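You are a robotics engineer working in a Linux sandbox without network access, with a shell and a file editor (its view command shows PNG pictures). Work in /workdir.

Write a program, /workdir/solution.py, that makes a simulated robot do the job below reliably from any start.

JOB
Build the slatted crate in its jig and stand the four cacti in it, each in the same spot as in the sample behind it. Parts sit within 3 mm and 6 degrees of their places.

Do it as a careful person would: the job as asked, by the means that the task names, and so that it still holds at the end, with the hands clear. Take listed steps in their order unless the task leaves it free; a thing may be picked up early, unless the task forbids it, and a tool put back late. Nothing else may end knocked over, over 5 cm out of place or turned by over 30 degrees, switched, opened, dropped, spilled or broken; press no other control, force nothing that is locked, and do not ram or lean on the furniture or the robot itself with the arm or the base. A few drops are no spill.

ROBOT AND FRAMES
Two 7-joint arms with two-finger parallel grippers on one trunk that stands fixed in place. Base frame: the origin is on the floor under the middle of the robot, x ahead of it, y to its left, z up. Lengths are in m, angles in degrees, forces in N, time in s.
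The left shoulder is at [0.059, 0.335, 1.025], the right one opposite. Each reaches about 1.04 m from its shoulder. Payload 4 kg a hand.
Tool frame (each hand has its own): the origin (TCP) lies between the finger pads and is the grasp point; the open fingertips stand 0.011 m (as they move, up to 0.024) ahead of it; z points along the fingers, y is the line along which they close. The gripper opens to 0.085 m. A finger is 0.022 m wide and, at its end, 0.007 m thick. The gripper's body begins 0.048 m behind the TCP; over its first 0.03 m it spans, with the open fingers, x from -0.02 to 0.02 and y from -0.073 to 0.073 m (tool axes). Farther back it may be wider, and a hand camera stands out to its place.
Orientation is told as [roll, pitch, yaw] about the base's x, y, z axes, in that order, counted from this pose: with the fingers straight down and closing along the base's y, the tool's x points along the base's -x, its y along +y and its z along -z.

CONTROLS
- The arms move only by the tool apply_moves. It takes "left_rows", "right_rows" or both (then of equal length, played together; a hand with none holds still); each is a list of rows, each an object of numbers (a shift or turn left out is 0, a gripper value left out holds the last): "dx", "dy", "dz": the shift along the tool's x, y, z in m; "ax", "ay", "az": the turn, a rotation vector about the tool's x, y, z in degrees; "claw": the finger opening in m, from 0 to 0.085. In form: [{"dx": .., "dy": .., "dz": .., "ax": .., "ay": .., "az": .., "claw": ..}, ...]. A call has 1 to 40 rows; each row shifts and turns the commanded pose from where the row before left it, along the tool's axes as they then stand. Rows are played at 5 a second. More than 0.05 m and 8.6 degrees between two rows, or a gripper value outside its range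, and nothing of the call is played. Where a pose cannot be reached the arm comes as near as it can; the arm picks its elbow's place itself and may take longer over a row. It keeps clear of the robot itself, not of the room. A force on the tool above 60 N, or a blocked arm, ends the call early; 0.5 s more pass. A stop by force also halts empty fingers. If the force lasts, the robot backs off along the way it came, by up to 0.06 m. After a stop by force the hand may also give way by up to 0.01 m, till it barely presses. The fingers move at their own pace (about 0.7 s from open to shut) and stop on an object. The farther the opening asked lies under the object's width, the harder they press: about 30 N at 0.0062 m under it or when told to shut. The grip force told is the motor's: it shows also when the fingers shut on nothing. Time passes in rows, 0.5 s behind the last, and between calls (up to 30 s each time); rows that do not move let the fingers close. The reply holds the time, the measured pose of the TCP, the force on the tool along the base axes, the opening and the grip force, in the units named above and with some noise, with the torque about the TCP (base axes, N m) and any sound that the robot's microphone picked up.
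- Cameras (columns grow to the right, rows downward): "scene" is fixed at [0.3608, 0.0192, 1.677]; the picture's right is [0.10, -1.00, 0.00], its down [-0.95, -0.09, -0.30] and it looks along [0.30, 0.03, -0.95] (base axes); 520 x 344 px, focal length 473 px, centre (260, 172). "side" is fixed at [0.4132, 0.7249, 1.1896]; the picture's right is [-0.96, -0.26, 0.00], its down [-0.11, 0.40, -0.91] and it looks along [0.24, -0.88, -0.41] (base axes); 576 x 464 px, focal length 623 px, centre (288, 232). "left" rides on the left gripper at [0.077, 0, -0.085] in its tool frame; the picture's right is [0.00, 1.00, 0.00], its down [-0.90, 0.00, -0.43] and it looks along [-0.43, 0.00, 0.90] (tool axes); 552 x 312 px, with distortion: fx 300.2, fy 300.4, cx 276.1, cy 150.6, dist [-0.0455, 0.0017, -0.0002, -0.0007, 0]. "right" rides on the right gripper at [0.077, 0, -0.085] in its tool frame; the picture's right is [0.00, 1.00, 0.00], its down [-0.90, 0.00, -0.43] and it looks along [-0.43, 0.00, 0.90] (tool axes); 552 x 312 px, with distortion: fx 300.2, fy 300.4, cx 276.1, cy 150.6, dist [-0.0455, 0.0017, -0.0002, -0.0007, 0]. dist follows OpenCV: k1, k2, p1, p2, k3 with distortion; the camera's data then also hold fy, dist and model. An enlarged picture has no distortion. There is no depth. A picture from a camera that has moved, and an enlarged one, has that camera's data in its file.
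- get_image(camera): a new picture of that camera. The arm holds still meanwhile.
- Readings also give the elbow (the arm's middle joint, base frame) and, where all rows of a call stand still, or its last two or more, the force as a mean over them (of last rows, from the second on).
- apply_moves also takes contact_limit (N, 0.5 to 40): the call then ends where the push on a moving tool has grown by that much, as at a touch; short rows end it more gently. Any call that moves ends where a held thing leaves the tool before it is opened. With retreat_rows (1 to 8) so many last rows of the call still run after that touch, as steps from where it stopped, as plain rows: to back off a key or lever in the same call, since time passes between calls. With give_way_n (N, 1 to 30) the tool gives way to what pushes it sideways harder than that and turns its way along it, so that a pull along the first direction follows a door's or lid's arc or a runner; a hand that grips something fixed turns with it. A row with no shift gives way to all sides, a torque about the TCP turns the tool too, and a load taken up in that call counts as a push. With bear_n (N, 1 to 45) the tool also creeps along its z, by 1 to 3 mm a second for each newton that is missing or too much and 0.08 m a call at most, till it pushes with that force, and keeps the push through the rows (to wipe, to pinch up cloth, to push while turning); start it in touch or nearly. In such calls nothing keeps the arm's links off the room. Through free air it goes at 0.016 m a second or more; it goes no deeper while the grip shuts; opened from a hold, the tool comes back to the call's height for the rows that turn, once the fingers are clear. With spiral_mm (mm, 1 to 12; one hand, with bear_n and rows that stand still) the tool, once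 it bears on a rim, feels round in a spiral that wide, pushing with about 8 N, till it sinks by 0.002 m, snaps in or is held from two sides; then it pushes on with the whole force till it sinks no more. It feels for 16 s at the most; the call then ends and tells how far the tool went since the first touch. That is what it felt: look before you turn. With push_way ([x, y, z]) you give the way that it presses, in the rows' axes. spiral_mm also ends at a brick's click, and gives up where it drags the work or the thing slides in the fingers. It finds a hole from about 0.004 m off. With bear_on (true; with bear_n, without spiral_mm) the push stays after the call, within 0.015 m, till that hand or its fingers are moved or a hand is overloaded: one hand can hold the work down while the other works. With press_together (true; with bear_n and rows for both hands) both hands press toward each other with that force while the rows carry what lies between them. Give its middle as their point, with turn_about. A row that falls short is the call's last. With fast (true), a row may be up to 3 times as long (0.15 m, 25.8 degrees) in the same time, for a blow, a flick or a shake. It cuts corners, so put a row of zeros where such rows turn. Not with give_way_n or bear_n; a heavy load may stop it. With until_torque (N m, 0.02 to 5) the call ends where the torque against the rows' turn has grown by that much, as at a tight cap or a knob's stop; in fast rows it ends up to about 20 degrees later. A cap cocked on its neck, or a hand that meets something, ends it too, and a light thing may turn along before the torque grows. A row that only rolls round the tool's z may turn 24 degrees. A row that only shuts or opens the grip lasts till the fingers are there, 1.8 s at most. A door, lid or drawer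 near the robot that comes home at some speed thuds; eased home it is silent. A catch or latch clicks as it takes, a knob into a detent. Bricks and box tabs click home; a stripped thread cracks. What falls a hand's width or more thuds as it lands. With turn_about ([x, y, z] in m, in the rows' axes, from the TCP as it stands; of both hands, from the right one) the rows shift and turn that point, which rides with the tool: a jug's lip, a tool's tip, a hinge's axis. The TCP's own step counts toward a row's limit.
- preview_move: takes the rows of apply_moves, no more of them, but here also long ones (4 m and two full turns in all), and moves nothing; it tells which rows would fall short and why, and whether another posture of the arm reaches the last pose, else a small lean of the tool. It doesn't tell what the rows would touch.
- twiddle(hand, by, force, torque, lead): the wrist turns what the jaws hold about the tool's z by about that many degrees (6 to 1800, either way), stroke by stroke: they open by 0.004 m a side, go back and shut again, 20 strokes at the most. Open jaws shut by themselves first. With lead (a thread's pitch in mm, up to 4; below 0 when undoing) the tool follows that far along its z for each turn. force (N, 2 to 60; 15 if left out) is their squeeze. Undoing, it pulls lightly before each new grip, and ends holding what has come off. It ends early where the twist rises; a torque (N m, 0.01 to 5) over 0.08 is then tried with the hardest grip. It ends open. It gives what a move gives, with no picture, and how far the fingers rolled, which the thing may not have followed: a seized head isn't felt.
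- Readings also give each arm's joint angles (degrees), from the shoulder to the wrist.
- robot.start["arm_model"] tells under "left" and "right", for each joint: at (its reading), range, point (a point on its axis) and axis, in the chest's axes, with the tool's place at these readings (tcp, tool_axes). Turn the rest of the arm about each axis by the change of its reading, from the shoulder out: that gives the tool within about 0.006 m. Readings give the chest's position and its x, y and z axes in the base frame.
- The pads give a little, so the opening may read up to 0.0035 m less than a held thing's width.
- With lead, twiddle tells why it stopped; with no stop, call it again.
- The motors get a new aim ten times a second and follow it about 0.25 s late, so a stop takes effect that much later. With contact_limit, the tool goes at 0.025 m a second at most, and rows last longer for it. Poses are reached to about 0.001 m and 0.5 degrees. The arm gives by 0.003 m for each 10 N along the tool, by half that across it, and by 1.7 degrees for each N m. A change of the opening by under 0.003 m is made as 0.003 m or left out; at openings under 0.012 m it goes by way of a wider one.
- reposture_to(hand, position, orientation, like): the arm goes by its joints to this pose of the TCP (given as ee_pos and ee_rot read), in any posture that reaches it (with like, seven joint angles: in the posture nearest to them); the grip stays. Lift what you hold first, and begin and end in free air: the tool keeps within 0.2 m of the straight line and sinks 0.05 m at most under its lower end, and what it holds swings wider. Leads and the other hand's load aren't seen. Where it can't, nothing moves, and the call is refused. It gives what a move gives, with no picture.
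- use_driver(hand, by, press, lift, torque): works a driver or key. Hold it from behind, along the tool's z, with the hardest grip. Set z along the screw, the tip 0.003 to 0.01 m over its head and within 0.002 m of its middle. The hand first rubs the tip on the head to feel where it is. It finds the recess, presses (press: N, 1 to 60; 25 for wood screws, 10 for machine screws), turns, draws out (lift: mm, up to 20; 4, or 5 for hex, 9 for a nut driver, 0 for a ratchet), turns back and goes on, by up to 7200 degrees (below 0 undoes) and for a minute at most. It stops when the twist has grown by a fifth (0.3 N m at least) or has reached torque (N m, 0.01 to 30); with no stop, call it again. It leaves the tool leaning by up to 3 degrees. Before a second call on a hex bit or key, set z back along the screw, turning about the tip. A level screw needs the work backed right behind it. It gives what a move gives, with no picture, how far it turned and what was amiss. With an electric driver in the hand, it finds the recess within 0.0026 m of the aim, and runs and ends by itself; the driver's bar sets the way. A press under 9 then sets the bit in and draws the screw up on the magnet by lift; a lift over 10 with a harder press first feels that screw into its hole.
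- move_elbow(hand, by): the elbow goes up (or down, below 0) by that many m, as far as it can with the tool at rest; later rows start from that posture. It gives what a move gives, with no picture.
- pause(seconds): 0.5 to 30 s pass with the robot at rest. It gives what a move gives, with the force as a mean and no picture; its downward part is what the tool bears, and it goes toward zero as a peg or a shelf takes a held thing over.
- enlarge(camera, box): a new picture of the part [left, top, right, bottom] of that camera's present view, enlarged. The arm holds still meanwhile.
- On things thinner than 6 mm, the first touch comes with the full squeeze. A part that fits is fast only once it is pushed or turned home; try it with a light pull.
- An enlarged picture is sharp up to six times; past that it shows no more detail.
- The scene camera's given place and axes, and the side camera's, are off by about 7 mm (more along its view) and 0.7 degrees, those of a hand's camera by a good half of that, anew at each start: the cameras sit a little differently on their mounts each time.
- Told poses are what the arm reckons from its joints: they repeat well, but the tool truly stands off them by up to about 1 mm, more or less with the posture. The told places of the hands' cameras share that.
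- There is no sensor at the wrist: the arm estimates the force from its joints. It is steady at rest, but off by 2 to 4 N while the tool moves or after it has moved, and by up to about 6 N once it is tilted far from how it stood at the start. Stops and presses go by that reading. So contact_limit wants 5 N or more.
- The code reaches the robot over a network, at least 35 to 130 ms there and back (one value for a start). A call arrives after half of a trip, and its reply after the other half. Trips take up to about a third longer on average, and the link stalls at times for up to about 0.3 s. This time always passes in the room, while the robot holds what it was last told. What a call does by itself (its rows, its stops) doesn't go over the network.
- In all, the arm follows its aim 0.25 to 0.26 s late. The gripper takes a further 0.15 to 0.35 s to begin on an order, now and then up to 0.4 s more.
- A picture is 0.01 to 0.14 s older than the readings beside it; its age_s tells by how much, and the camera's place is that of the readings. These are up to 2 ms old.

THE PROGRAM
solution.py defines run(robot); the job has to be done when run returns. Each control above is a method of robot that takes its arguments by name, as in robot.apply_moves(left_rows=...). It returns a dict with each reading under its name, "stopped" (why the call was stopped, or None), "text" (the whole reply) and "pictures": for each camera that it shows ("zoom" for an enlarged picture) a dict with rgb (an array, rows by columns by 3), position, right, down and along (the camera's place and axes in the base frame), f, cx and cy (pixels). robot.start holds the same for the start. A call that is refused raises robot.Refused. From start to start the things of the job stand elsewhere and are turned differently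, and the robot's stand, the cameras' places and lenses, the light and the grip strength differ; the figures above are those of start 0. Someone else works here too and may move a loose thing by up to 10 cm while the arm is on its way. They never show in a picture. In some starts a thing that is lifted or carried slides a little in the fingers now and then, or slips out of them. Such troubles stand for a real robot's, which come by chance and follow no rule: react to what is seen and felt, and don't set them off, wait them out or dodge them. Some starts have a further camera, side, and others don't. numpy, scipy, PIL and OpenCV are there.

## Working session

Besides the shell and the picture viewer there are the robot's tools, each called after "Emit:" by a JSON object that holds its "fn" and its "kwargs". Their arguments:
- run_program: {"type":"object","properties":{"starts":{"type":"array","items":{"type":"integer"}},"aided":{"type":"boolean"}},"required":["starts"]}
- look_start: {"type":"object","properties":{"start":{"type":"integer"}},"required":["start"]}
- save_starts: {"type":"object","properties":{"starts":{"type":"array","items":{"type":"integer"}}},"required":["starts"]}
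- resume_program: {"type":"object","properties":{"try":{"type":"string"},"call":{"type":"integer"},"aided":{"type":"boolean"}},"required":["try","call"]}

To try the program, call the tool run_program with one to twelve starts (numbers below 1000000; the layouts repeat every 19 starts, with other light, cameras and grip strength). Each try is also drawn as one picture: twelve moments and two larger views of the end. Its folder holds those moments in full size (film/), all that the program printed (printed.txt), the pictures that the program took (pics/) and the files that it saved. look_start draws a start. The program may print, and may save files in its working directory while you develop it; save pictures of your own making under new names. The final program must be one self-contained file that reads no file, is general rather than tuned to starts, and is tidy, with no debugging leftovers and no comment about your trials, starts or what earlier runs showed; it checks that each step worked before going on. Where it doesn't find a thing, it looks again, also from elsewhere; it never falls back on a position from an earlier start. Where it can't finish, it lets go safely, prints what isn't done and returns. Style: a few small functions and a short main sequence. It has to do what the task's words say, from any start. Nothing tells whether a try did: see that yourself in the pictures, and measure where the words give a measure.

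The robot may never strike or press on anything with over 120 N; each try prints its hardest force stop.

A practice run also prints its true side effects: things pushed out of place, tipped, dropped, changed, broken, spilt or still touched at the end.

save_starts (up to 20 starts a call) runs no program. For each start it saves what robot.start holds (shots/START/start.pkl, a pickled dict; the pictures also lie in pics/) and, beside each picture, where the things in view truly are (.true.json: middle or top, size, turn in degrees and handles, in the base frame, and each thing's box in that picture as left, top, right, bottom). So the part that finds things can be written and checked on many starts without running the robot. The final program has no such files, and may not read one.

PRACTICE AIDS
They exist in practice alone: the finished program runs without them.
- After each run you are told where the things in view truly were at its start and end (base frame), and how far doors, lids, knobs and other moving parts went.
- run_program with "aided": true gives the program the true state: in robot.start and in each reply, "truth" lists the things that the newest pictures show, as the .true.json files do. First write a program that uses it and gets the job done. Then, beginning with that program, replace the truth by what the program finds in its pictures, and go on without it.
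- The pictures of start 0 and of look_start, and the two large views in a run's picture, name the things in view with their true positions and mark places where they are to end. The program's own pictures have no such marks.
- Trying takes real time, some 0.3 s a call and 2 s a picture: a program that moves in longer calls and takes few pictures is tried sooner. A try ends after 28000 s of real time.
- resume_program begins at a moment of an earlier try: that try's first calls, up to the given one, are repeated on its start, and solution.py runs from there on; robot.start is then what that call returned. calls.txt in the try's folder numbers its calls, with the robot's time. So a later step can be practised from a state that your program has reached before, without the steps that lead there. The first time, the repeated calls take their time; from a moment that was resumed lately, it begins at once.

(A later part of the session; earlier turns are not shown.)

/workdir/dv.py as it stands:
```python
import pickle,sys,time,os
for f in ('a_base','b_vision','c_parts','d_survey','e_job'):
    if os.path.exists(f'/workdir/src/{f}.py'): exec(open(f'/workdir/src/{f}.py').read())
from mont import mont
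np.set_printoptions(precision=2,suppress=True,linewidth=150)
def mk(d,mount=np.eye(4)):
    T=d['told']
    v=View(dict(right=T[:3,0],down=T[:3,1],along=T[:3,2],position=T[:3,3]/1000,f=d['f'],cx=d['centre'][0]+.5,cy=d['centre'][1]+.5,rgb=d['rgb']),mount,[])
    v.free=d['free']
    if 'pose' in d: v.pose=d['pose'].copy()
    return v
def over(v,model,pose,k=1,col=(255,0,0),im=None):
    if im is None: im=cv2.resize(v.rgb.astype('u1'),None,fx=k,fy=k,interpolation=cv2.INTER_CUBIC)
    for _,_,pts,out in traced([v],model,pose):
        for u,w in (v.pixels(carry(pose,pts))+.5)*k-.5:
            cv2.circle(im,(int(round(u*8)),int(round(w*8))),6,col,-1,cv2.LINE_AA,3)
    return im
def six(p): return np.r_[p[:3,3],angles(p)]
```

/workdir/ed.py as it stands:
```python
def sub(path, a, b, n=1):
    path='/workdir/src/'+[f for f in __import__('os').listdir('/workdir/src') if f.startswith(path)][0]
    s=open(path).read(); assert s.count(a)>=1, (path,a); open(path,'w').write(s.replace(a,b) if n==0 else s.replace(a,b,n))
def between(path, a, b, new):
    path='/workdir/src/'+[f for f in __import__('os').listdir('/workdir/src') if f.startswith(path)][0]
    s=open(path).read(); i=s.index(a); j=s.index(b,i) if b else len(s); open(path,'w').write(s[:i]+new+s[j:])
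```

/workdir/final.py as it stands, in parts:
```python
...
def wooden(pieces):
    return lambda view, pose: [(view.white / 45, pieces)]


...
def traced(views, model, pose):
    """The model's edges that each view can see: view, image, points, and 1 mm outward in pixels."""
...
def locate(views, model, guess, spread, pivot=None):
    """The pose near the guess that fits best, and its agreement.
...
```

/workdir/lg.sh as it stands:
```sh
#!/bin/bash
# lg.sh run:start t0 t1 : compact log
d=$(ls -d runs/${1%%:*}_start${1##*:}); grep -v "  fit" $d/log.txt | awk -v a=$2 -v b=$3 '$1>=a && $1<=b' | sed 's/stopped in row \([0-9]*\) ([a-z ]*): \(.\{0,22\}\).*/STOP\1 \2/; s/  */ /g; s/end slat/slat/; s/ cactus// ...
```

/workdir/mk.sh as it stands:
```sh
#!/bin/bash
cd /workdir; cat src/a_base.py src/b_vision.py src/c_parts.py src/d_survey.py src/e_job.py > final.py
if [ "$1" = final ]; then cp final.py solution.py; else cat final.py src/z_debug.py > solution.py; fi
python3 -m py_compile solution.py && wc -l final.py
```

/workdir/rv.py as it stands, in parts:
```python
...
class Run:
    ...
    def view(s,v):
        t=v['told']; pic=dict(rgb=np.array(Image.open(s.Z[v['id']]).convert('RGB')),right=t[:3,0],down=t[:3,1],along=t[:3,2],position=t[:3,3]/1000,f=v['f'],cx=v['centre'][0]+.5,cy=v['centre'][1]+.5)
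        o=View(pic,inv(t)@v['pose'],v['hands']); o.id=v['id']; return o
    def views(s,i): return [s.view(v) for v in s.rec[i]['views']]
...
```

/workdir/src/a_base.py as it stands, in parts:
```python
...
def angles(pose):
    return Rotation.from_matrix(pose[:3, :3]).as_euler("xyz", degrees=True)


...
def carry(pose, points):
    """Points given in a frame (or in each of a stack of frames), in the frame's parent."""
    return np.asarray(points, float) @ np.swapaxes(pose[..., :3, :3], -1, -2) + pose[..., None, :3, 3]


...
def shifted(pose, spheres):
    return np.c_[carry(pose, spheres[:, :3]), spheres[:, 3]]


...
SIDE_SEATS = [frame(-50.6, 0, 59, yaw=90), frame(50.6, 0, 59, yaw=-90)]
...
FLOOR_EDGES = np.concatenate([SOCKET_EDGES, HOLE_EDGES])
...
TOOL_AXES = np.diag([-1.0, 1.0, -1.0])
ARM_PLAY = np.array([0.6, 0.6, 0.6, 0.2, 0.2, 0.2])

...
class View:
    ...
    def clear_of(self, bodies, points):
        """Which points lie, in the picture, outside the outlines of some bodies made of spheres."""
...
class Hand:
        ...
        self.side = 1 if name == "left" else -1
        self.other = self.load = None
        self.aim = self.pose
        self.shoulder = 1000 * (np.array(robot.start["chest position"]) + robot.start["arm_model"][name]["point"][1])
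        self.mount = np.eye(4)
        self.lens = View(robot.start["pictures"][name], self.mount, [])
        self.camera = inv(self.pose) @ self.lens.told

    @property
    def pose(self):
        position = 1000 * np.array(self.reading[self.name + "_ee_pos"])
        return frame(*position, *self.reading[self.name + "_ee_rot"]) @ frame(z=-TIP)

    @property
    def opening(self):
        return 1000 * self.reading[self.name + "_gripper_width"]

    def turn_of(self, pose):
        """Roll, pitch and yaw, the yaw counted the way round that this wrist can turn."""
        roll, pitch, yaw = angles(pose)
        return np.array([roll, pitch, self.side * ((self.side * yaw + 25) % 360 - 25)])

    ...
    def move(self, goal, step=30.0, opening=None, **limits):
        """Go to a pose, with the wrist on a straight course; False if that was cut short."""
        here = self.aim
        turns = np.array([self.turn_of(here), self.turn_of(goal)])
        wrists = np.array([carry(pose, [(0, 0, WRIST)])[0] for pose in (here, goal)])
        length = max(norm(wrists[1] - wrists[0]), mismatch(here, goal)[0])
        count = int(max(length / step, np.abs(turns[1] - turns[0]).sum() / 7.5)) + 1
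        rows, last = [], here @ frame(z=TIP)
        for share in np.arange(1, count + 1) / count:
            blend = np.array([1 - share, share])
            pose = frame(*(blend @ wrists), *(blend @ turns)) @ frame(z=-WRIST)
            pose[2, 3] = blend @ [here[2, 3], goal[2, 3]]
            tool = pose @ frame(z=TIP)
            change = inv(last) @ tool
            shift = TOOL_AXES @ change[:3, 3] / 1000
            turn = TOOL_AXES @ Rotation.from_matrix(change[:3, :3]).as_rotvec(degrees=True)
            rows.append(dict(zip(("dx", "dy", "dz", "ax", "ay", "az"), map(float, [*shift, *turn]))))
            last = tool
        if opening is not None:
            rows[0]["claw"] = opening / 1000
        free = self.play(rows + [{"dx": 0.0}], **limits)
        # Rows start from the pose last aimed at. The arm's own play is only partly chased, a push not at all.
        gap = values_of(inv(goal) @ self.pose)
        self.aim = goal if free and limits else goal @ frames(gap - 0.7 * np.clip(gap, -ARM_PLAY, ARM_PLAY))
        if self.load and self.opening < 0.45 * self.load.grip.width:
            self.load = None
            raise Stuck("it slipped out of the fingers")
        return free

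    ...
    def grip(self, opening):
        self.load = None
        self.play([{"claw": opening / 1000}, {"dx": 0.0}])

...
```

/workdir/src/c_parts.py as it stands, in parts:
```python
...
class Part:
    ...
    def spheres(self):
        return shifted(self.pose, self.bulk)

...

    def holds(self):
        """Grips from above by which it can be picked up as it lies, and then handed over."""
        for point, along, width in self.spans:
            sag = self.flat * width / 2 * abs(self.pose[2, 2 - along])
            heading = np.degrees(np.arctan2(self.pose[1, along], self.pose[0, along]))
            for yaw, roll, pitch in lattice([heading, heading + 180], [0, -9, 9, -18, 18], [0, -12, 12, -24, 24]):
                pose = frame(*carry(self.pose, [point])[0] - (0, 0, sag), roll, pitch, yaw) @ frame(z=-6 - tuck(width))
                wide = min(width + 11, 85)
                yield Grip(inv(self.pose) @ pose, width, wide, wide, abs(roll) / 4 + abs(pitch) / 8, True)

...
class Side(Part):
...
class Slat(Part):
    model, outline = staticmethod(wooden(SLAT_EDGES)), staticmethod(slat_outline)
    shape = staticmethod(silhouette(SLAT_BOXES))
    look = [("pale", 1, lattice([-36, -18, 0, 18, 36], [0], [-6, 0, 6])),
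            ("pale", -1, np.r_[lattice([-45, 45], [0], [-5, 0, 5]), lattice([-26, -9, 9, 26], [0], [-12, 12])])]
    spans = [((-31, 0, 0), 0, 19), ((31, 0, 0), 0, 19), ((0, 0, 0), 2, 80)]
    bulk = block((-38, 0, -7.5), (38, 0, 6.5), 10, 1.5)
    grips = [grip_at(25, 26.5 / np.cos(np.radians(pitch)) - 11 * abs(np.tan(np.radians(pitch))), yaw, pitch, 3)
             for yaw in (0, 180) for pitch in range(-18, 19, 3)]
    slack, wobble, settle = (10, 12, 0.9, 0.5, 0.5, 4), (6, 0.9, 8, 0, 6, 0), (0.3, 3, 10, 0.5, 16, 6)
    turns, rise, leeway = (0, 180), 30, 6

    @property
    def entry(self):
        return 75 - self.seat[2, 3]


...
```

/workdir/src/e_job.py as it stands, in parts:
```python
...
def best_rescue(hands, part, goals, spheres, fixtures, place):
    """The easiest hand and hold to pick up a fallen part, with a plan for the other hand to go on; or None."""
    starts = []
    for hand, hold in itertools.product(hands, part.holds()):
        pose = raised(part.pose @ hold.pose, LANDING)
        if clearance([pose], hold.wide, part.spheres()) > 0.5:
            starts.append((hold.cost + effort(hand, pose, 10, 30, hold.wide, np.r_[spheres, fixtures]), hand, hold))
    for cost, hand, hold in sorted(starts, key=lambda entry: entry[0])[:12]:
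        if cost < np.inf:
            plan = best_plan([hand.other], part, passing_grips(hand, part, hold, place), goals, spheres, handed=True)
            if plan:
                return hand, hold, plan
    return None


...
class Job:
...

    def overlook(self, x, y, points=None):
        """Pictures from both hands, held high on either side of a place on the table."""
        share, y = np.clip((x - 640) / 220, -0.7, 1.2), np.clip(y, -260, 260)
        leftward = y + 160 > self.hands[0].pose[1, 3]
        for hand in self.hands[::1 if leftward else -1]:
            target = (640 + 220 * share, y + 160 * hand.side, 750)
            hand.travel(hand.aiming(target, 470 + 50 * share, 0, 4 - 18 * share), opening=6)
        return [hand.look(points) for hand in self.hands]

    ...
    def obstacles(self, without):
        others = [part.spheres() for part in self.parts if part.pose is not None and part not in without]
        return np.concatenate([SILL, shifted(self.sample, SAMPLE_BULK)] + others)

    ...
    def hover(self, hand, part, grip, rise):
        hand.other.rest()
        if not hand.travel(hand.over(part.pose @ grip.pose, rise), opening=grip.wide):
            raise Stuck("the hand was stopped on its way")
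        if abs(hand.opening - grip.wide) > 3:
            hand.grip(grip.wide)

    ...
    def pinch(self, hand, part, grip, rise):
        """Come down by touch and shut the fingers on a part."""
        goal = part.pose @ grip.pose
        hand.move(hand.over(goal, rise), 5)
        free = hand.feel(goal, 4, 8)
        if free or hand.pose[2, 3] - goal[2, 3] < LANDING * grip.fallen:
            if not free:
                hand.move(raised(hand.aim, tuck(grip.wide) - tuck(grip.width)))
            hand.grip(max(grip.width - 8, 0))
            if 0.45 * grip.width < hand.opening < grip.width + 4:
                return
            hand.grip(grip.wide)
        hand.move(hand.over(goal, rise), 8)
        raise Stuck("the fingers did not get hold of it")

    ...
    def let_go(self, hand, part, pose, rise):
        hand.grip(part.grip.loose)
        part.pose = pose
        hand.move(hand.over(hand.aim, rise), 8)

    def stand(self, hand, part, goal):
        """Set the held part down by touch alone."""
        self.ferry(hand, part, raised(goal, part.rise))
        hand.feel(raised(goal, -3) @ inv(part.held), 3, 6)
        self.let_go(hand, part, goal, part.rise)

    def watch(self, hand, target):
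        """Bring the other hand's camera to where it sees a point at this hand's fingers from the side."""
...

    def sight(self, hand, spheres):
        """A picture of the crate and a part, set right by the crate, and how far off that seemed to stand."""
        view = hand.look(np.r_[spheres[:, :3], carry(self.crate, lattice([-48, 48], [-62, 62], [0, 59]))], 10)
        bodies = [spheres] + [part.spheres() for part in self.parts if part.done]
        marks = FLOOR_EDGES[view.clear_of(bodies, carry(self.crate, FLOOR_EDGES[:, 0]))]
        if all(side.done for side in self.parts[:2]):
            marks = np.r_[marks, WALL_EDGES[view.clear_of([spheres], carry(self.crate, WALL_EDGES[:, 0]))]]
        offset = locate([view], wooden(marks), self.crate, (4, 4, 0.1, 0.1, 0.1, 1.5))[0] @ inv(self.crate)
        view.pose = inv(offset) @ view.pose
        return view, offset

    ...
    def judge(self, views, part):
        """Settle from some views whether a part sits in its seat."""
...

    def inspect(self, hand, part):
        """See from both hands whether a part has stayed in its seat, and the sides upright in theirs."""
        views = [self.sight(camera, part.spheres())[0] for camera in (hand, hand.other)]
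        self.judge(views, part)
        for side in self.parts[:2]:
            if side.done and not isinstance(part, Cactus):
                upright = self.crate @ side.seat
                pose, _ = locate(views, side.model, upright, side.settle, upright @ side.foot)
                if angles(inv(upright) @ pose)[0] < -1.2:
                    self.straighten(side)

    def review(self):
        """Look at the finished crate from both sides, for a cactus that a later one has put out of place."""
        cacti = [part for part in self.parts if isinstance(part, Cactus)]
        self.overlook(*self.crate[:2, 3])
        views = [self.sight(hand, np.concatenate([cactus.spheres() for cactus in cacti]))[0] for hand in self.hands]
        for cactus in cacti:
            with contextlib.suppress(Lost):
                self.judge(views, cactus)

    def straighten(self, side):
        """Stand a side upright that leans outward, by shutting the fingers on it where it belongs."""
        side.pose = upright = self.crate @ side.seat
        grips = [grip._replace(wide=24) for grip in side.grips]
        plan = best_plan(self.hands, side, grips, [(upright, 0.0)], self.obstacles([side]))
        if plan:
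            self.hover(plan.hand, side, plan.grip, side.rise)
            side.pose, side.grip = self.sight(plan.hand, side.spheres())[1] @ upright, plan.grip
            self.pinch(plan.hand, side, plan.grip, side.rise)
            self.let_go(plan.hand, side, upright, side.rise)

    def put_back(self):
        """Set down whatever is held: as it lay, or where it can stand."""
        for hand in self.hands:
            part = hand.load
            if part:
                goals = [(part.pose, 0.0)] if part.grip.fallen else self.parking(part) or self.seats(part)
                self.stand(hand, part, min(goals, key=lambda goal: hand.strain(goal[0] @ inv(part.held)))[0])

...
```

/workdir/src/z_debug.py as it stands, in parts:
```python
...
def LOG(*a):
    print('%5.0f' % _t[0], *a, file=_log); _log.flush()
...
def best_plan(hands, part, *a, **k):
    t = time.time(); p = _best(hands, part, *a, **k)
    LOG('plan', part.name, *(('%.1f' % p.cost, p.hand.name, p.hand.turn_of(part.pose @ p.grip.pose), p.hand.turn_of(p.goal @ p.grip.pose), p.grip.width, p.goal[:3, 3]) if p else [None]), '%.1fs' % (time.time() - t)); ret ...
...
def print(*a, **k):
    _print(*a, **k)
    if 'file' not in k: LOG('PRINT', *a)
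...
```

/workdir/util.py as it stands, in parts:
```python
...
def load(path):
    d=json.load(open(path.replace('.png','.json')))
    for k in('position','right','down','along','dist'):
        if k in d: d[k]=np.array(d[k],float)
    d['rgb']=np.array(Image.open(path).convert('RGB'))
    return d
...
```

```bash
cd /workdir; cat > t41.py <<'E'
import sys
from rv import *
rolls=[]
for d in sorted(glob.glob('runs/02[0479]_start*')+glob.glob('runs/03*_start*')):
    if not os.path.exists(d+'/rec.pkl'): continue
    D=pickle.load(open(d+'/rec.pkl','rb')); R=D['rec']; S=[v for k,v in D['states'].items() if k!='views']
    if not S: continue
    crate=pickle.loads(S[0])['crate']; last=None
    for i,r in enumerate(R):
        if r['name']=='side' and len(r['views'])==2 and r['spread'][0]==6 and R[i-1]['name']=='marks' and r['truth']:
            fl=[x for x in r['truth'] if 'floor' in x['name']]; c=carry(r['pose'],[(0,-6.5,-34)])[0]
            sd=min([x for x in r['truth'] if 'side' in x['name']],key=lambda x:norm(1000*np.array(x['centre'])-c))
            if not fl or r['pose'][2,3]>845: continue
            true=1000*(np.array(sd['centre'])-fl[0]['centre']); est=c-crate[:3,3]
            dy=(inv(r['pivot'])@r['pose']@inv(r['guess'])@r['pivot'])[1,3]*r['pivot'][0,1]
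            key=(d,round(est[0]/80))
            if key!=last: print(d[5:],i,'dx_seen %.1f'%dy,'est-true',np.round(est-true,1)[:2])
            last=key
        if r['name']=='side' and len(r['views'])==2 and r['spread'][0]==1.5: rolls.append(round(angles(inv(r['guess'])@r['pose'])[0],1))
print(np.histogram(rolls,[-9,-3,-2,-1.2,-.6,.6,1.2,2,3,9]))
E
python3 t41.py
```

```text
Traceback (most recent call last):
  File "/workdir/t41.py", line 6, in <module>
    D=pickle.load(open(d+'/rec.pkl','rb')); R=D['rec']; S=[v for k,v in D['states'].items() if k!='views']
                                                                        ~^^^^^^^^^^
KeyError: 'states'
```

```bash
cd /workdir; sed -i "s/D\['states'\].items()/D.get('states',{}).items()/" t41.py; python3 t41.py
```

```text
024_start0 6 dx_seen -0.4 est-true [-0.3  0.1]
024_start0 16 dx_seen 0.1 est-true [-0.3 -0.2]
024_start1 6 dx_seen 0.2 est-true [ 0.1 -0.2]
024_start1 24 dx_seen 0.5 est-true [ 2.  -0.9]
024_start16 6 dx_seen 1.0 est-true [0.2 0.9]
024_start16 16 dx_seen 1.2 est-true [1.6 0.7]
024_start7 6 dx_seen 0.5 est-true [-0.6 -0.3]
024_start7 16 dx_seen 1.2 est-true [0.7 1.1]
027_start10 6 dx_seen -0.7 est-true [0.3 0.1]
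027_start10 16 dx_seen -0.5 est-true [-0.3 -0.3]
027_start16 6 dx_seen 1.2 est-true [0.  0.5]
027_start16 16 dx_seen 1.1 est-true [0.7 0.2]
027_start17 6 dx_seen -0.5 est-true [0.3 0.8]
027_start17 21 dx_seen 0.5 est-true [-0.3 -0.2]
027_start4 6 dx_seen 0.3 est-true [0.5 0.7]
027_start4 16 dx_seen -0.0 est-true [0.6 0. ]
(array([  3,   0,   2,   3, 104,   5,   0,   0,   4]), array([-9. , -3. , -2. , -1.2, -0.6,  0.6,  1.2,  2. ,  3. ,  9. ]))
```

```bash
cd /workdir; ./lg.sh 027:16 411 1100 "xxx" | grep "inspect\|judge\|plan side\|straigh\|sight \[6[01]" | cut -c1-150 | head -50; python3 - <<'E'
import pickle,numpy as np
R=pickle.load(open('/workdir/runs/027_start16/rec.pkl','rb'))['rec']
print([(x['name'][-5:],x['centre'],x['tilt']) for x in R[-1]['truth'] if 'side' in x['name'] or 'floor' in x['name']])
E
```

```text
 411 L157 judge [317, 318] slat d [0.1 -0.2 -0.5 0 0.3 -0.1] 0.70 [677.9 1.7 756.9 0 0.3 -0.3] true [679. 1. 758.] top 767 yaw -90.0 tilt 0
 411 L158 inspect [317, 318] side d [0 0 -0.1 0.4 0.2 -0.1] 0.78 [627.7 60.3 806.9 0.4 0.2 89.7] true [635. 59. 773.] top 807 yaw 90.0 tilt 0
 411 L159 inspect [317, 318] side d [0 0.1 -0.3 0.1 -0.1 0 ] 1.00 [728.5 59.9 806.7 0.1 -0.1 -90.2] true [723. 59. 773.] top 807 yaw -90.0 tilt 0
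 466 L173 judge [347, 348] slat d [0 -0.3 -0.5 0 0.1 0.3] 0.81 [678.1 117.6 756.9 0 0.1 0.1] true [679. 117. 758.] top 767 yaw -90.0 tilt 0
 466 L174 inspect [347, 348] side d [-0.2 -0.1 0.1 0.7 0.1 -0.1] 0.52 [628.1 60. 807.1 0.7 0.1 89.7] true [635. 59. 773.] top 807 yaw 90.0 tilt 0
 466 L175 inspect [347, 348] side d [0 -0.2 0 -0.3 -0.1 0 ] 0.99 [728.6 59.8 806.9 -0.3 0 -90.2] true [724. 59. 773.] top 807 yaw -90.0 tilt 2
 520 L189 judge [377, 378] slat d [0.1 -0.4 -0.4 0 0 0.2] 0.76 [677.8 1.5 776. 0 0 0 ] true [679. 1. 758.] top 767 yaw -90.0 tilt 0
 520 L190 inspect [377, 378] side d [-0.3 0.2 -0.2 -1.6 0.2 -0.3] 0.48 [625.5 60.1 806.4 -1.6 0.2 89.5] true [635. 59. 773.] top 807 yaw 90.0 tilt 0
 520 plan side 0.1 left [0 5. 89.8] [0 5. 89.8] 3 [627.3 60.1 806.9] 0.1s
 545 L192 inspect [377, 378] side d [0 -0.2 -0.1 -0.2 -0.1 0 ] 1.00 [728.6 59.8 806.8 -0.2 -0.1 -90.2] true [723. 59. 773.] top 807 yaw -90.0 tilt 1
 590 L206 judge [416, 417] slat d [0 -0.3 -0.5 0 -0.1 0.1] 0.81 [678.1 117.6 776. 0 -0.1 -0.1] true [680. 117. 777.] top 786 yaw -90.0 tilt 0
 590 L207 inspect [416, 417] side d [-0.1 0 0 0.8 0 0.1] 0.50 [628.2 60. 807.1 0.8 0 90. ] true [635. 59. 773.] top 807 yaw 90.0 tilt 0
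 590 L208 inspect [416, 417] side d [0 -0.2 0 -0.2 -0.1 0 ] 0.98 [728.6 59.8 806.9 -0.2 -0.1 -90.2] true [724. 59. 773.] top 807 yaw -90.0 tilt 2
 644 L222 judge [446, 447] slat d [0 0 -0.4 0 0.3 0.2] 0.68 [677.8 1.9 795. 0 0.3 0.1] true [679. 1. 777.] top 786 yaw -90.0 tilt 0
 644 L223 inspect [446, 447] side d [-0.1 0.1 -0.1 0 0.1 0 ] 0.54 [627.3 60. 806.9 0 0.1 89.8] true [635. 59. 773.] top 807 yaw 90.0 tilt 0
 644 L224 inspect [446, 447] side d [0 0 -0.1 -0.1 0 0 ] 0.90 [728.6 59.8 806.8 -0.1 0 -90.2] true [723. 59. 773.] top 807 yaw -90.0 tilt 1
 697 L238 judge [476, 477] slat d [0 -0.3 -0.3 0 -0.2 0.1] 0.75 [678.1 117.6 795.1 0 -0.2 -0.1] true [680. 117. 796.] top 805 yaw -90.0 tilt 0
 697 L239 inspect [476, 477] side d [0 0.2 0 -1.9 0 0 ] 0.69 [625.2 60.1 806.6 -1.9 0 89.8] true [635. 59. 773.] top 807 yaw 90.0 tilt 0
 697 plan side 0.1 left [0 5. 89.8] [0 5. 89.8] 3 [627.3 60.1 806.9] 0.1s
 722 L241 inspect [476, 477] side d [0 -0.4 0 -0.4 -0.1 0 ] 1.00 [728.6 59.8 806.8 -0.4 -0.1 -90.2] true [724. 59. 773.] top 807 yaw -90.0 tilt 2
 773 L250 judge [511, 512] barrel d [-1.5 -0.6 0.6 -0.8 1. -3.9] 0.81 [658.9 82.5 739.5 -0.8 1. -11.2] true [662. 82. 769.] top 798 yaw 153.0 tilt 0
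 831 L259 judge [538, 539] column d [-0.5 0.4 4.6 -0.5 0.5 -12.7] 0.70 [694.9 37.3 743.5 -0.5 0.5 -17.6] true [697. 37. 781.] top 822 yaw -56.0 tilt 0
 892 L268 judge [565, 566] cluster d [-1.9 0.4 0.5 1.4 2.4 0.4] 0.45 [659.8 38.8 739.4 1.4 2.4 -57.9] true [662. 36. 779.] top 818 yaw -61.0 tilt 0
 968 L281 sight [600] marks d [0.7 -2. 0 0 0 -0.4] 0.95 
 968 L282 judge [599, 600] saguaro d [1.4 -0.8 2.2 0 -0.6 -2.8] 0.64 [694.1 83.6 741.1 0 -0.6 179.8] true [696. 83. 786.] top 832 yaw -178.0 tilt 0
 989 L283 sight [610] marks d [1.5 0.9 0 0 0 0.3] 0.96 
 989 L284 sight [611] marks d [1.7 -3. 0 -0.1 0 -0.2] 0.98 
 989 L285 judge [610, 611] barrel d [2.2 0.7 1.1 0.8 -1.2 0 ] 0.78 [661.3 82.8 740.6 0 -0.2 -11.1] true [662. 82. 769.] top 798 yaw 153.0 tilt 0
 989 L286 judge [610, 611] column d [0.9 0.2 -0.9 0 0 0 ] 0.82 [695.8 37.2 742.6 -0.5 0.5 -17.6] true [697. 37. 781.] top 822 yaw -56.0 tilt 0
 989 L287 judge [610, 611] cluster d [2.2 -0.9 -0.2 -2.1 -2.3 -1.3] 0.51 [660.2 36.4 739.1 -0.8 0.1 -59.3] true [662. 36. 779.] top 818 yaw -61.0 tilt
 989 L288 judge [610, 611] saguaro d [-1.4 -0.5 -1.7 -0.1 1.1 1.2] 0.77 [695.5 84. 739.5 -0.2 0.5 -179. ] true [696. 83. 786.] top 832 yaw -178.0 tilt
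[(' side', [0.635, 0.059, 0.773], 0), (' side', [0.724, 0.059, 0.773], 2), ('floor', [0.679, 0.059, 0.742], 0)]
```

```bash
cd /workdir; cat > t42.py <<'E'
import sys
from rv import *
for name in sys.argv[1:]:
    r=Run(name); D=pickle.load(open(r.d+'/rec.pkl','rb')); crate=pickle.loads([v for k,v in D['states'].items() if k!='views'][0])['crate']; out=[]
    for i,R in enumerate(r.rec):
        if R['name'] in('end slat','side') and len(R['views'])==2 and r.rec[i-1]['name']=='marks' and R['spread'][0] in(0.3,1.5):
            v=r.view(R['views'][0]); T=sorted([x for x in R['truth'] if 'side' in x['name'] and abs(1000*x['centre'][1]-crate[1,3])<9],key=lambda x:x['centre'][0])
            bodies=[shifted(crate@s,Side.bulk) for s in SIDE_SEATS[:len(T)]]+[shifted(R['pose'],Slat.bulk)]*(R['name']!='side')
            marks=FLOOR_EDGES[v.clear_of(bodies,carry(crate,FLOOR_EDGES[:,0]))]
            p,s=locate([v],wooden(marks),crate,(4,4,.1,.1,.1,1.5)); v.pose=crate@inv(p)@v.pose
            n=sum(len(t[2]) for t in traced([v],wooden(marks),crate)); o='[%d %.1f'%(n,s)
            for seat,t in zip(SIDE_SEATS,T):
                up=crate@seat; q,sc=locate([v],Side.model,up,(1.5,0,0,7,0,.8),up@Side.foot); o+=' %.1f/%d(%.1f)'%(angles(inv(up)@q)[0],t['tilt'],sc)
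            out.append(o+']')
    print(name,' '.join(out))
E
python3 t42.py 027:16 027:4 027:10 027:17 024:0 024:1
```

```text
027:16 [120 1.0 0.5/0(0.9)] [44 0.9 0.1/0(0.7) 1.8/5(0.6)] [70 1.0 -0.0/0(0.0) 0.1/0(1.0)] [59 1.0 -0.0/0(0.0) -1.9/2(1.0)] [59 1.0 -0.0/0(0.0) -2.1/2(1.0)] [59 1.0 -0.0/0(0.0) -2.1/1(1.0)] [59 1.0 -0.0/0(0.0) -1.8/2(1.0)] [58 1.0 -0.0/0(0.0) -0.5/1(0.8)] [59 0.9 -0.0/0(0.0) -2.2/2(1.0)] [59 0.9 -0.0/0(0.0) -2.2/2(1.0)]
027:4 [118 1.0 0.0/0(0.9)] [58 1.0 -0.1/0(0.6) 5.2/5(0.5)] [62 0.9 0.1/0(0.6) 0.2/0(0.9)] [59 1.0 0.6/0(0.6) -0.1/0(0.9)] [58 0.9 0.3/0(0.4) 0.2/0(1.0)] [58 1.0 1.9/0(0.6) -1.7/1(1.0)] [61 0.9 0.0/0(0.0) -1.0/1(1.0)] [56 0.9 0.6/0(0.7) -1.2/1(1.0)]
027:10 [120 1.0 0.3/1(0.9)] [61 0.9 0.3/0(0.7) 0.1/1(1.0)] [61 1.0 2.3/0(0.6) -0.6/0(0.8)] [58 1.0 0.4/0(0.7) -0.6/0(0.8)] [60 0.9 1.8/0(0.7) -0.6/0(0.9)] [59 0.9 0.6/0(0.8) -0.8/0(0.8)] [58 0.9 0.8/0(0.9) -0.9/0(0.9)] [56 0.9 0.8/0(0.8) -1.9/1(0.8)]
027:17 [105 1.0 0.1/0(0.9)] [45 1.0 0.3/0(0.6) 0.2/0(1.0)] [64 1.0 0.0/0(0.0) 1.0/0(1.0)] [64 1.0 0.6/0(0.7) 1.0/0(0.8)] [61 0.9 0.0/0(0.0) 0.9/0(1.0)] [62 1.0 2.1/0(0.7) 0.8/0(0.8)] [60 1.0 0.0/0(0.0) 0.6/0(1.0)] [60 1.0 0.9/0(0.8) 0.7/0(0.7)]
024:0 [115 1.0 -0.3/0(0.9)] [61 0.9 -0.0/0(0.7) -4.9/5(1.0)] [61 0.9 1.4/0(0.8) -0.3/0(0.9)] [59 1.0 0.9/0(0.7) -0.3/0(0.9)] [57 0.9 1.9/0(0.8) -0.6/0(0.9)] [58 0.9 0.5/0(0.6) -0.6/0(0.8)] [61 0.9 0.3/0(0.7) -0.7/0(0.9)] [58 0.9 0.5/0(0.6) -0.5/0(0.8)]
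024:1 [119 1.0 0.1/0(0.9)] [43 1.0 -5.8/5(0.5) -0.6/1(1.0)] [43 1.0 -5.8/0(0.5) -0.6/0(1.0)] [60 0.9 0.0/0(0.8) -0.3/0(0.7)] [61 1.0 1.8/0(0.9) -0.7/0(0.9)] [58 0.9 0.1/0(0.7) -0.1/0(0.6)] [56 1.0 0.0/0(-0.1) -0.7/0(0.7)] [59 1.0 0.0/0(0.8) -0.8/0(0.8)] [56 1.0 0.0/0(0.0) -0.9/0(0.7)]
```

```bash
cd /workdir; cat > t42.py <<'E'
import sys
from rv import *
for name in sys.argv[1:]:
    r=Run(name); D=pickle.load(open(r.d+'/rec.pkl','rb')); crate=pickle.loads([v for k,v in D['states'].items() if k!='views'][0])['crate']; out=[]; slats=[]
    for i,R in enumerate(r.rec):
        if R['name'] in('end slat','side') and len(R['views'])==2 and r.rec[i-1]['name']=='marks' and R['spread'][0] in(0.3,1.5):
            V=r.views(i); T=sorted([x for x in R['truth'] if 'side' in x['name'] and abs(1000*x['centre'][1]-crate[1,3])<9],key=lambda x:x['centre'][0])
            if R['name']!='side': slats.append(shifted(R['pose'],Slat.bulk))
            bodies=[shifted(crate@s,Side.bulk) for s in SIDE_SEATS[:len(T)]]+slats; o='['
            for v in V:
                marks=FLOOR_EDGES[v.clear_of(bodies,carry(crate,FLOOR_EDGES[:,0]))]
                p,s=locate([v],wooden(marks),crate,(4,4,.1,.1,.1,1.5)); v.pose=crate@inv(p)@v.pose
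                n=sum(len(t[2]) for t in traced([v],wooden(marks),crate)); o+='%d '%n if s<.8 or n<20 else ''
            for seat,t in zip(SIDE_SEATS,T):
                up=crate@seat; q,sc=locate(V,Side.model,up,(1,0.5,0.5,7,0,.5),up@Side.foot); o+=' %.1f/%d(%.1f)'%(angles(inv(up)@q)[0],t['tilt'],sc)
            out.append(o+']')
    print(name,' '.join(out))
E
python3 t42.py 027:16 027:4 027:10 027:17 024:0 024:1 024:7
```

```text
027:16 [ 0.3/0(0.8)] [ 0.1/0(0.8) 4.5/5(0.8)] [ 0.0/0(0.7) 0.2/0(1.0)] [ 2.7/0(0.5) -1.9/2(1.0)] [ 0.4/0(0.5) -2.1/2(1.0)] [ 0.4/0(0.5) -2.1/1(1.0)] [ 0.4/0(0.7) -1.7/2(1.0)] [0  0.0/0(0.5) -0.3/1(0.9)] [ 0.3/0(0.7) -2.1/2(1.0)] [ 0.3/0(0.7) -2.1/2(1.0)]
027:4 [ -0.2/0(0.8)] [ -0.2/0(0.8) 5.1/5(0.8)] [ -0.1/0(0.6) 0.3/0(1.0)] [ 0.3/0(0.6) -0.1/0(1.0)] [ -0.1/0(0.6) 0.2/0(1.0)] [ 0.2/0(0.6) -1.6/1(1.0)] [0  0.4/0(0.8) -0.8/1(1.0)] [ 0.2/0(0.6) -1.1/1(1.0)]
027:10 [ 0.1/1(0.8)] [ -0.2/0(0.9) 0.1/1(1.0)] [49  -0.0/0(0.5) -0.2/0(0.9)] [ -0.0/0(0.7) -0.4/0(0.9)] [ -0.0/0(0.4) -0.1/0(0.9)] [ -0.1/0(0.7) -0.8/0(0.9)] [6  0.2/0(0.6) -0.4/0(0.9)] [ 0.1/0(0.7) -1.9/1(0.9)]
027:17 [ 0.2/0(0.8)] [ 0.5/0(0.8) 0.2/0(1.0)] [ -0.0/0(0.4) 0.3/0(1.0)] [ 0.1/0(0.6) 0.3/0(0.9)] [ 0.3/0(0.4) 0.2/0(1.0)] [ 0.1/0(0.6) 0.2/0(0.9)] [6  0.5/0(0.5) -0.0/0(1.0)] [ 0.1/0(0.7) -0.0/0(0.9)]
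024:0 [ -0.5/0(0.9)] [ -0.1/0(0.8) -4.8/5(0.9)] [54  -0.1/0(0.5) -0.3/0(0.9)] [ 0.1/0(0.7) -0.3/0(0.9)] [ -0.3/0(0.4) -0.6/0(0.9)] [ -0.3/0(0.7) -0.5/0(0.9)] [14  -0.4/0(0.5) -0.7/0(0.9)] [ -0.1/0(0.7) -0.4/0(0.9)]
024:1 [ -0.1/0(0.8)] [ -4.7/5(0.8) -0.7/1(1.0)] [ -4.7/0(0.8) -0.7/0(1.0)] [ 0.2/0(0.6) -0.2/0(0.8)] [ 0.2/0(0.7) -0.1/0(0.9)] [ 0.4/0(0.6) 0.0/0(0.8)] [ 0.1/0(0.7) -0.2/0(0.8)] [ 0.2/0(0.6) -0.6/0(0.9)] [ 0.1/0(0.7) -0.1/0(0.8)]
024:7 [ 0.2/0(0.9)] [ 0.0/0(0.7) -0.4/1(1.0)] [ 2.8/0(0.5) 0.1/1(0.8)] [ 0.0/0(0.6) 0.1/0(0.9)] [ 0.2/0(0.7) 0.3/0(0.9)] [ -0.0/0(0.6) 0.2/0(0.8)] [10  -0.3/0(0.5) 0.2/0(1.0)] [ -0.2/0(0.6) 0.1/0(0.9)]
```

```bash
cd /workdir; cat > e8.py <<'E'
from ed import *
sub('a','''        if self.load and self.opening < 0.45 * self.load.grip.width:
''','''        if self.load and not self.holds(self.load.grip):
''')
sub('a','''    def turn_of(self, pose):''','''    def holds(self, grip):
        """Whether something of about the grip's width keeps the fingers from the opening that they shut to."""
        return max(grip.width - SQUEEZE, 0) + 1.4 < self.opening < grip.width + 5

    def turn_of(self, pose):''')
sub('a','''ARM_PLAY = np''','''SQUEEZE = 8
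ARM_PLAY = np''')
sub('e','''            hand.grip(max(grip.width - 8, 0))
            if 0.45 * grip.width < hand.opening < grip.width + 4:
''','''            hand.grip(max(grip.width - SQUEEZE, 0))
            if hand.holds(grip):
''')
sub('c','    def holds(self):','    def fallen_grips(self):')
sub('e','part.holds()','part.fallen_grips()')
sub('e','''    def sight(self, hand, spheres):
        """A picture of the crate and a part, set right by the crate, and how far off that seemed to stand."""''','''    def sight(self, hand, spheres, walls=True):
        """A picture of a part in the crate, set right by floor and walls, and how far off those seemed to stand."""''')
sub('e','        if all(side.done for side in self.parts[:2]):','        if walls and all(side.done for side in self.sides):')
sub('e','''    def overlook(self''','''    @property
    def sides(self):
        return self.parts[:2]

    def overlook(self''')
between('e','    def inspect(','    def review(','''    def lean(self, views, side):
        upright = self.crate @ side.seat
        pose, _ = locate(views, side.model, upright, (1, 0.5, 0.5, 7, 0, 0.5), upright @ side.foot)
        return abs(angles(inv(upright) @ pose)[0])

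    def inspect(self, hand, part):
        """See from both hands whether a part has stayed in its seat; a side that leans is stood upright."""
        planted = isinstance(part, Cactus)
        views = [self.sight(camera, part.spheres(), planted)[0] for camera in (hand, hand.other)]
        self.judge(views, part)
        for side in self.sides * 2:
            if side.done and not planted and self.lean(views, side) > 1.4 and self.straighten(side):
                views = [self.sight(camera, side.spheres(), walls=False)[0] for camera in self.hands]

''')
between('e','    def straighten(','    def put_back(','''    def straighten(self, side):
        """Stand a side upright by shutting the fingers on it where it belongs; False if no hand can get at it."""
        side.pose = upright = self.crate @ side.seat
        grips = [grip._replace(wide=24) for grip in side.grips]
        plan = best_plan(self.hands, side, grips, [(upright, 0.0)], self.obstacles([side]))
        if plan:
            self.hover(plan.hand, side, plan.grip, side.rise)
            side.pose, side.grip = self.sight(plan.hand, side.spheres(), walls=False)[1] @ upright, plan.grip
            self.pinch(plan.hand, side, plan.grip, side.rise)
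            self.let_go(plan.hand, side, upright, side.rise)
            self.watch(plan.hand, upright[:3, 3])
        return plan is not None

''')
sub('c','(0.3, 3, 10, 0.5, 16, 6)','(2, 3, 10, 0.5, 16, 6)')
E
python3 e8.py; ./mk.sh; cat >> src/z_debug.py <<'E'
_end = _run
def _run(robot):
    _end(robot)
    seen = {}
    for r in _rec:
        for x in r['truth'] or []:
            if 'side' in x['name'] or 'floor' in x['name']: seen[(x['name'], x['centre'][0] > 0.68 and 'side' in x['name'])] = x
    LOG('END', [(x['name'][-5:], x['centre'], x['tilt']) for x in seen.values()])
E
./mk.sh
```

```text
1408 final.py
1408 final.py
```

Emit:
{"fn": "run_program", "kwargs": {"starts": [11,12,13,15], "aided": true}}

```text
start 11: the program ran to its end; ended at 878 s after 512 calls; force stops 0; side effects: none; picture: runs/028_start11/film.png
truly, at the start (base frame, m): slatted crate side middle [0.726, -0.235, 0.769], turned -90.0 degrees; slatted crate side middle [0.774, -0.235, 0.769], turned -90.0 degrees; eared end slat middle [0.626, 0.181, 0.744], turned -90.0 degrees; eared end slat middle [0.626, 0.145, 0.744], turned -90.0 degrees; eared end slat middle [0.626, 0.109, 0.744], turned -90.0 degrees; eared end slat middle [0.74, 0.181, 0.744], turned -90.0 degrees; eared end slat middle [0.74, 0.145, 0.744], turned -90.0 degrees; eared end slat middle [0.74, 0.109, 0.744], turned -90.0 degrees; big potted barrel cactus middle [0.578, -0.314, 0.76], turned 58.0 degrees; big potted cluster cactus middle [0.86, -0.258, 0.77], turned -117.0 degrees; big potted saguaro cactus middle [0.596, -0.184, 0.777], turned 79.0 degrees; big potted column cactus middle [0.584, -0.251, 0.772], turned -154.0 degrees; dresser cornice middle [0.537, 0.35,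 0.739], turned -90.0 degrees; dresser shelf middle [0.601, 0.335, 0.748], turned -90.0 degrees; dresser shelf middle [0.659, 0.335, 0.748], turned -90.0 degrees; plate rack middle [0.74, 0.335, 0.787], turned -90.0 degrees
truly, at the end (base frame, m): slatted crate side middle [0.634, -0.041, 0.773], turned 90.0 degrees; slatted crate side middle [0.723, -0.041, 0.773], turned -90.0 degrees; eared end slat middle [0.679, -0.099, 0.795], turned -90.0 degrees; eared end slat middle [0.679, -0.098, 0.776], turned -90.0 degrees; eared end slat middle [0.679, -0.098, 0.757], turned -90.0 degrees; eared end slat middle [0.679, 0.017, 0.795], turned -90.0 degrees; eared end slat middle [0.679, 0.017, 0.776], turned -90.0 degrees; eared end slat middle [0.679, 0.018, 0.757], turned -90.0 degrees; big potted barrel cactus middle [0.662, -0.018, 0.769], turned 59.0 degrees; big potted cluster cactus middle [0.66, -0.063, 0.779], turned -149.0 degrees; big potted saguaro cactus middle [0.696, -0.017, 0.786], turned 149.0 degrees; big potted column cactus middle [0.697, -0.064, 0.781], turned -176.0 degrees; dresser cornice middle [0.537, 0.35, 0.739], turned -90.0 degrees; dresser shelf middle [0.601, 0.335, 0.748], turned -90.0 degrees; dresser shelf middle [0.659, 0.335, 0.748], turned -90.0 degrees; dresser base middle [0.668, 0.525, 0.765], turned -90.0 degrees

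start 12: the program ran to its end; ended at 927 s after 518 calls; force stops 0; side effects: none; picture: runs/028_start12/film.png
truly, at the start (base frame, m): slatted crate side middle [0.726, -0.185, 0.769], turned -90.0 degrees; slatted crate side middle [0.774, -0.185, 0.769], turned -90.0 degrees; eared end slat middle [0.626, 0.231, 0.744], turned -90.0 degrees; eared end slat middle [0.626, 0.195, 0.744], turned -90.0 degrees; eared end slat middle [0.626, 0.159, 0.744], turned -90.0 degrees; eared end slat middle [0.74, 0.231, 0.744], turned -90.0 degrees; eared end slat middle [0.74, 0.195, 0.744], turned -90.0 degrees; eared end slat middle [0.74, 0.159, 0.744], turned -90.0 degrees; big potted barrel cactus middle [0.528, 0.078, 0.76], turned 15.0 degrees; big potted cluster cactus middle [0.812, -0.24, 0.77], turned 93.0 degrees; big potted saguaro cactus middle [0.684, -0.217, 0.777], turned -132.0 degrees; big potted column cactus middle [0.552, -0.102, 0.772], turned 99.0 degrees; crate floor middle [0.678, 0.01, 0.742], turned -90.0 degrees; dresser cornice middle [0.537, 0.4, 0.739], turned -90.0 degrees; dresser shelf middle [0.601, 0.385, 0.748], turned -90.0 degrees; dresser shelf middle [0.659, 0.385, 0.748], turned -90.0 degrees
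truly, at the end (base frame, m): slatted crate side middle [0.634, 0.009, 0.773], turned 90.0 degrees; slatted crate side middle [0.722, 0.009, 0.773], turned -90.0 degrees; eared end slat middle [0.678, -0.049, 0.795], turned -91.0 degrees; eared end slat middle [0.678, -0.049, 0.776], turned -90.0 degrees; eared end slat middle [0.678, -0.049, 0.757], turned -91.0 degrees; eared end slat middle [0.678, 0.067, 0.795], turned -91.0 degrees; eared end slat middle [0.678, 0.067, 0.776], turned -91.0 degrees; eared end slat middle [0.678, 0.067, 0.757], turned -90.0 degrees; big potted barrel cactus middle [0.66, 0.032, 0.769], turned -2.0 degrees; big potted cluster cactus middle [0.659, -0.014, 0.779], turned 63.0 degrees; big potted saguaro cactus middle [0.696, 0.032, 0.786], turned -178.0 degrees; big potted column cactus middle [0.696, -0.014, 0.781], turned 73.0 degrees; dresser cornice middle [0.537, 0.4, 0.739], turned -90.0 degrees; dresser shelf middle [0.601, 0.385, 0.748], turned -90.0 degrees; dresser shelf middle [0.659, 0.385, 0.748], turned -90.0 degrees; plate rack middle [0.74, 0.385, 0.787], turned -90.0 degrees

start 13: the program ran to its end; ended at 1070 s after 612 calls; force stops 0; side effects: none; picture: runs/028_start13/film.png
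truly, at the start (base frame, m): slatted crate side middle [0.726, -0.135, 0.769], turned -90.0 degrees; slatted crate side middle [0.774, -0.135, 0.769], turned -90.0 degrees; eared end slat middle [0.626, 0.281, 0.744], turned -90.0 degrees; eared end slat middle [0.626, 0.245, 0.744], turned -90.0 degrees; eared end slat middle [0.626, 0.209, 0.744], turned -90.0 degrees; eared end slat middle [0.74, 0.281, 0.744], turned -90.0 degrees; eared end slat middle [0.74, 0.245, 0.744], turned -90.0 degrees; eared end slat middle [0.74, 0.209, 0.744], turned -90.0 degrees; big potted barrel cactus middle [0.578, -0.056, 0.76], turned -24.0 degrees; big potted cluster cactus middle [0.629, -0.205, 0.77], turned 1.0 degrees; big potted saguaro cactus middle [0.818, -0.124, 0.777], turned -106.0 degrees; big potted column cactus middle [0.758, -0.246, 0.772], turned -147.0 degrees; crate floor middle [0.678, 0.06, 0.742], turned -90.0 degrees; dresser cornice middle [0.537, 0.45, 0.739], turned -90.0 degrees; dresser shelf middle [0.601, 0.435, 0.748], turned -90.0 degrees
truly, at the end (base frame, m): slatted crate side middle [0.634, 0.059, 0.773], turned 90.0 degrees; slatted crate side middle [0.721, 0.059, 0.773], turned -90.0 degrees; eared end slat middle [0.678, 0.001, 0.795], turned -90.0 degrees; eared end slat middle [0.678, 0.001, 0.776], turned -90.0 degrees; eared end slat middle [0.678, 0.001, 0.757], turned -90.0 degrees; eared end slat middle [0.678, 0.117, 0.795], turned -90.0 degrees; eared end slat middle [0.678, 0.117, 0.776], turned -90.0 degrees; eared end slat middle [0.677, 0.117, 0.757], turned -90.0 degrees; big potted barrel cactus middle [0.66, 0.082, 0.769], turned -30.0 degrees; big potted cluster cactus middle [0.661, 0.037, 0.779], turned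 9.0 degrees; big potted saguaro cactus middle [0.694, 0.083, 0.786], turned -178.0 degrees; big potted column cactus middle [0.695, 0.036, 0.781], turned -144.0 degrees; dresser cornice middle [0.537, 0.45, 0.739], turned -90.0 degrees; dresser shelf middle [0.601, 0.435, 0.748], turned -90.0 degrees; dresser shelf middle [0.659, 0.435, 0.748], turned -90.0 degrees; plate rack middle [0.74, 0.435, 0.787], turned -90.0 degrees

start 15: the program ran to its end; ended at 828 s after 488 calls; force stops 0; side effects: none; picture: runs/028_start15/film.png
truly, at the start (base frame, m): slatted crate side middle [0.726, -0.185, 0.769], turned -90.0 degrees; slatted crate side middle [0.774, -0.185, 0.769], turned -90.0 degrees; eared end slat middle [0.626, 0.231, 0.744], turned -90.0 degrees; eared end slat middle [0.626, 0.195, 0.744], turned -90.0 degrees; eared end slat middle [0.626, 0.159, 0.744], turned -90.0 degrees; eared end slat middle [0.74, 0.231, 0.744], turned -90.0 degrees; eared end slat middle [0.74, 0.195, 0.744], turned -90.0 degrees; eared end slat middle [0.74, 0.159, 0.744], turned -90.0 degrees; big potted barrel cactus middle [0.928, -0.159, 0.76], turned -101.0 degrees; big potted cluster cactus middle [0.513, 0.076, 0.77], turned -86.0 degrees; big potted saguaro cactus middle [0.623, -0.14, 0.777], turned 108.0 degrees; big potted column cactus middle [0.749, -0.29, 0.772], turned 38.0 degrees; dresser cornice middle [0.537, 0.4, 0.739], turned -90.0 degrees; dresser shelf middle [0.601, 0.385, 0.748], turned -90.0 degrees; dresser shelf middle [0.659, 0.385, 0.748], turned -90.0 degrees; plate rack middle [0.74, 0.385, 0.787], turned -90.0 degrees
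truly, at the end (base frame, m): slatted crate side middle [0.635, 0.01, 0.773], turned 90.0 degrees; slatted crate side middle [0.723, 0.01, 0.773], turned -90.0 degrees; eared end slat middle [0.679, -0.047, 0.795], turned -90.0 degrees; eared end slat middle [0.679, -0.047, 0.776], turned -90.0 degrees; eared end slat middle [0.679, -0.047, 0.757], turned -90.0 degrees; eared end slat middle [0.679, 0.069, 0.795], turned -90.0 degrees; eared end slat middle [0.679, 0.068, 0.776], turned -90.0 degrees; eared end slat middle [0.679, 0.068, 0.757], turned -90.0 degrees; big potted barrel cactus middle [0.928, -0.159, 0.76], turned -101.0 degrees; big potted cluster cactus middle [0.513, 0.076, 0.77], turned -86.0 degrees; big potted saguaro cactus middle [0.623, -0.14, 0.777], turned 108.0 degrees; big potted column cactus middle [0.749, -0.29, 0.772], turned 38.0 degrees; dresser cornice middle [0.537, 0.4, 0.739], turned -90.0 degrees; dresser shelf middle [0.601, 0.385, 0.748], turned -90.0 degrees; dresser shelf middle [0.659, 0.385, 0.748], turned -90.0 degrees; plate rack middle [0.74, 0.385, 0.787], turned -90.0 degrees
end slat: it has turned too far in the fingers
end slat: it has turned too far in the fingers
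barrel cactus: there is no room to take it
barrel cactus: there is no room to take it
barrel cactus: there is no room to take it
barrel cactus: there is no room to take it
barrel cactus: there is no room to take it
barrel cactus: there is no room to take it
barrel cactus: there is no room to take it
barrel cactus: there is no room to take it
barrel cactus: there is no room to take it
barrel cactus: there is no room to take it
barrel cactus: there is no room to take it
barrel cactus: there is no room to take it
Stopped, as the barrel cactus could not be put in its place. Not done: barrel cactus, column cactus, cluster cactus, saguaro cactus.
```

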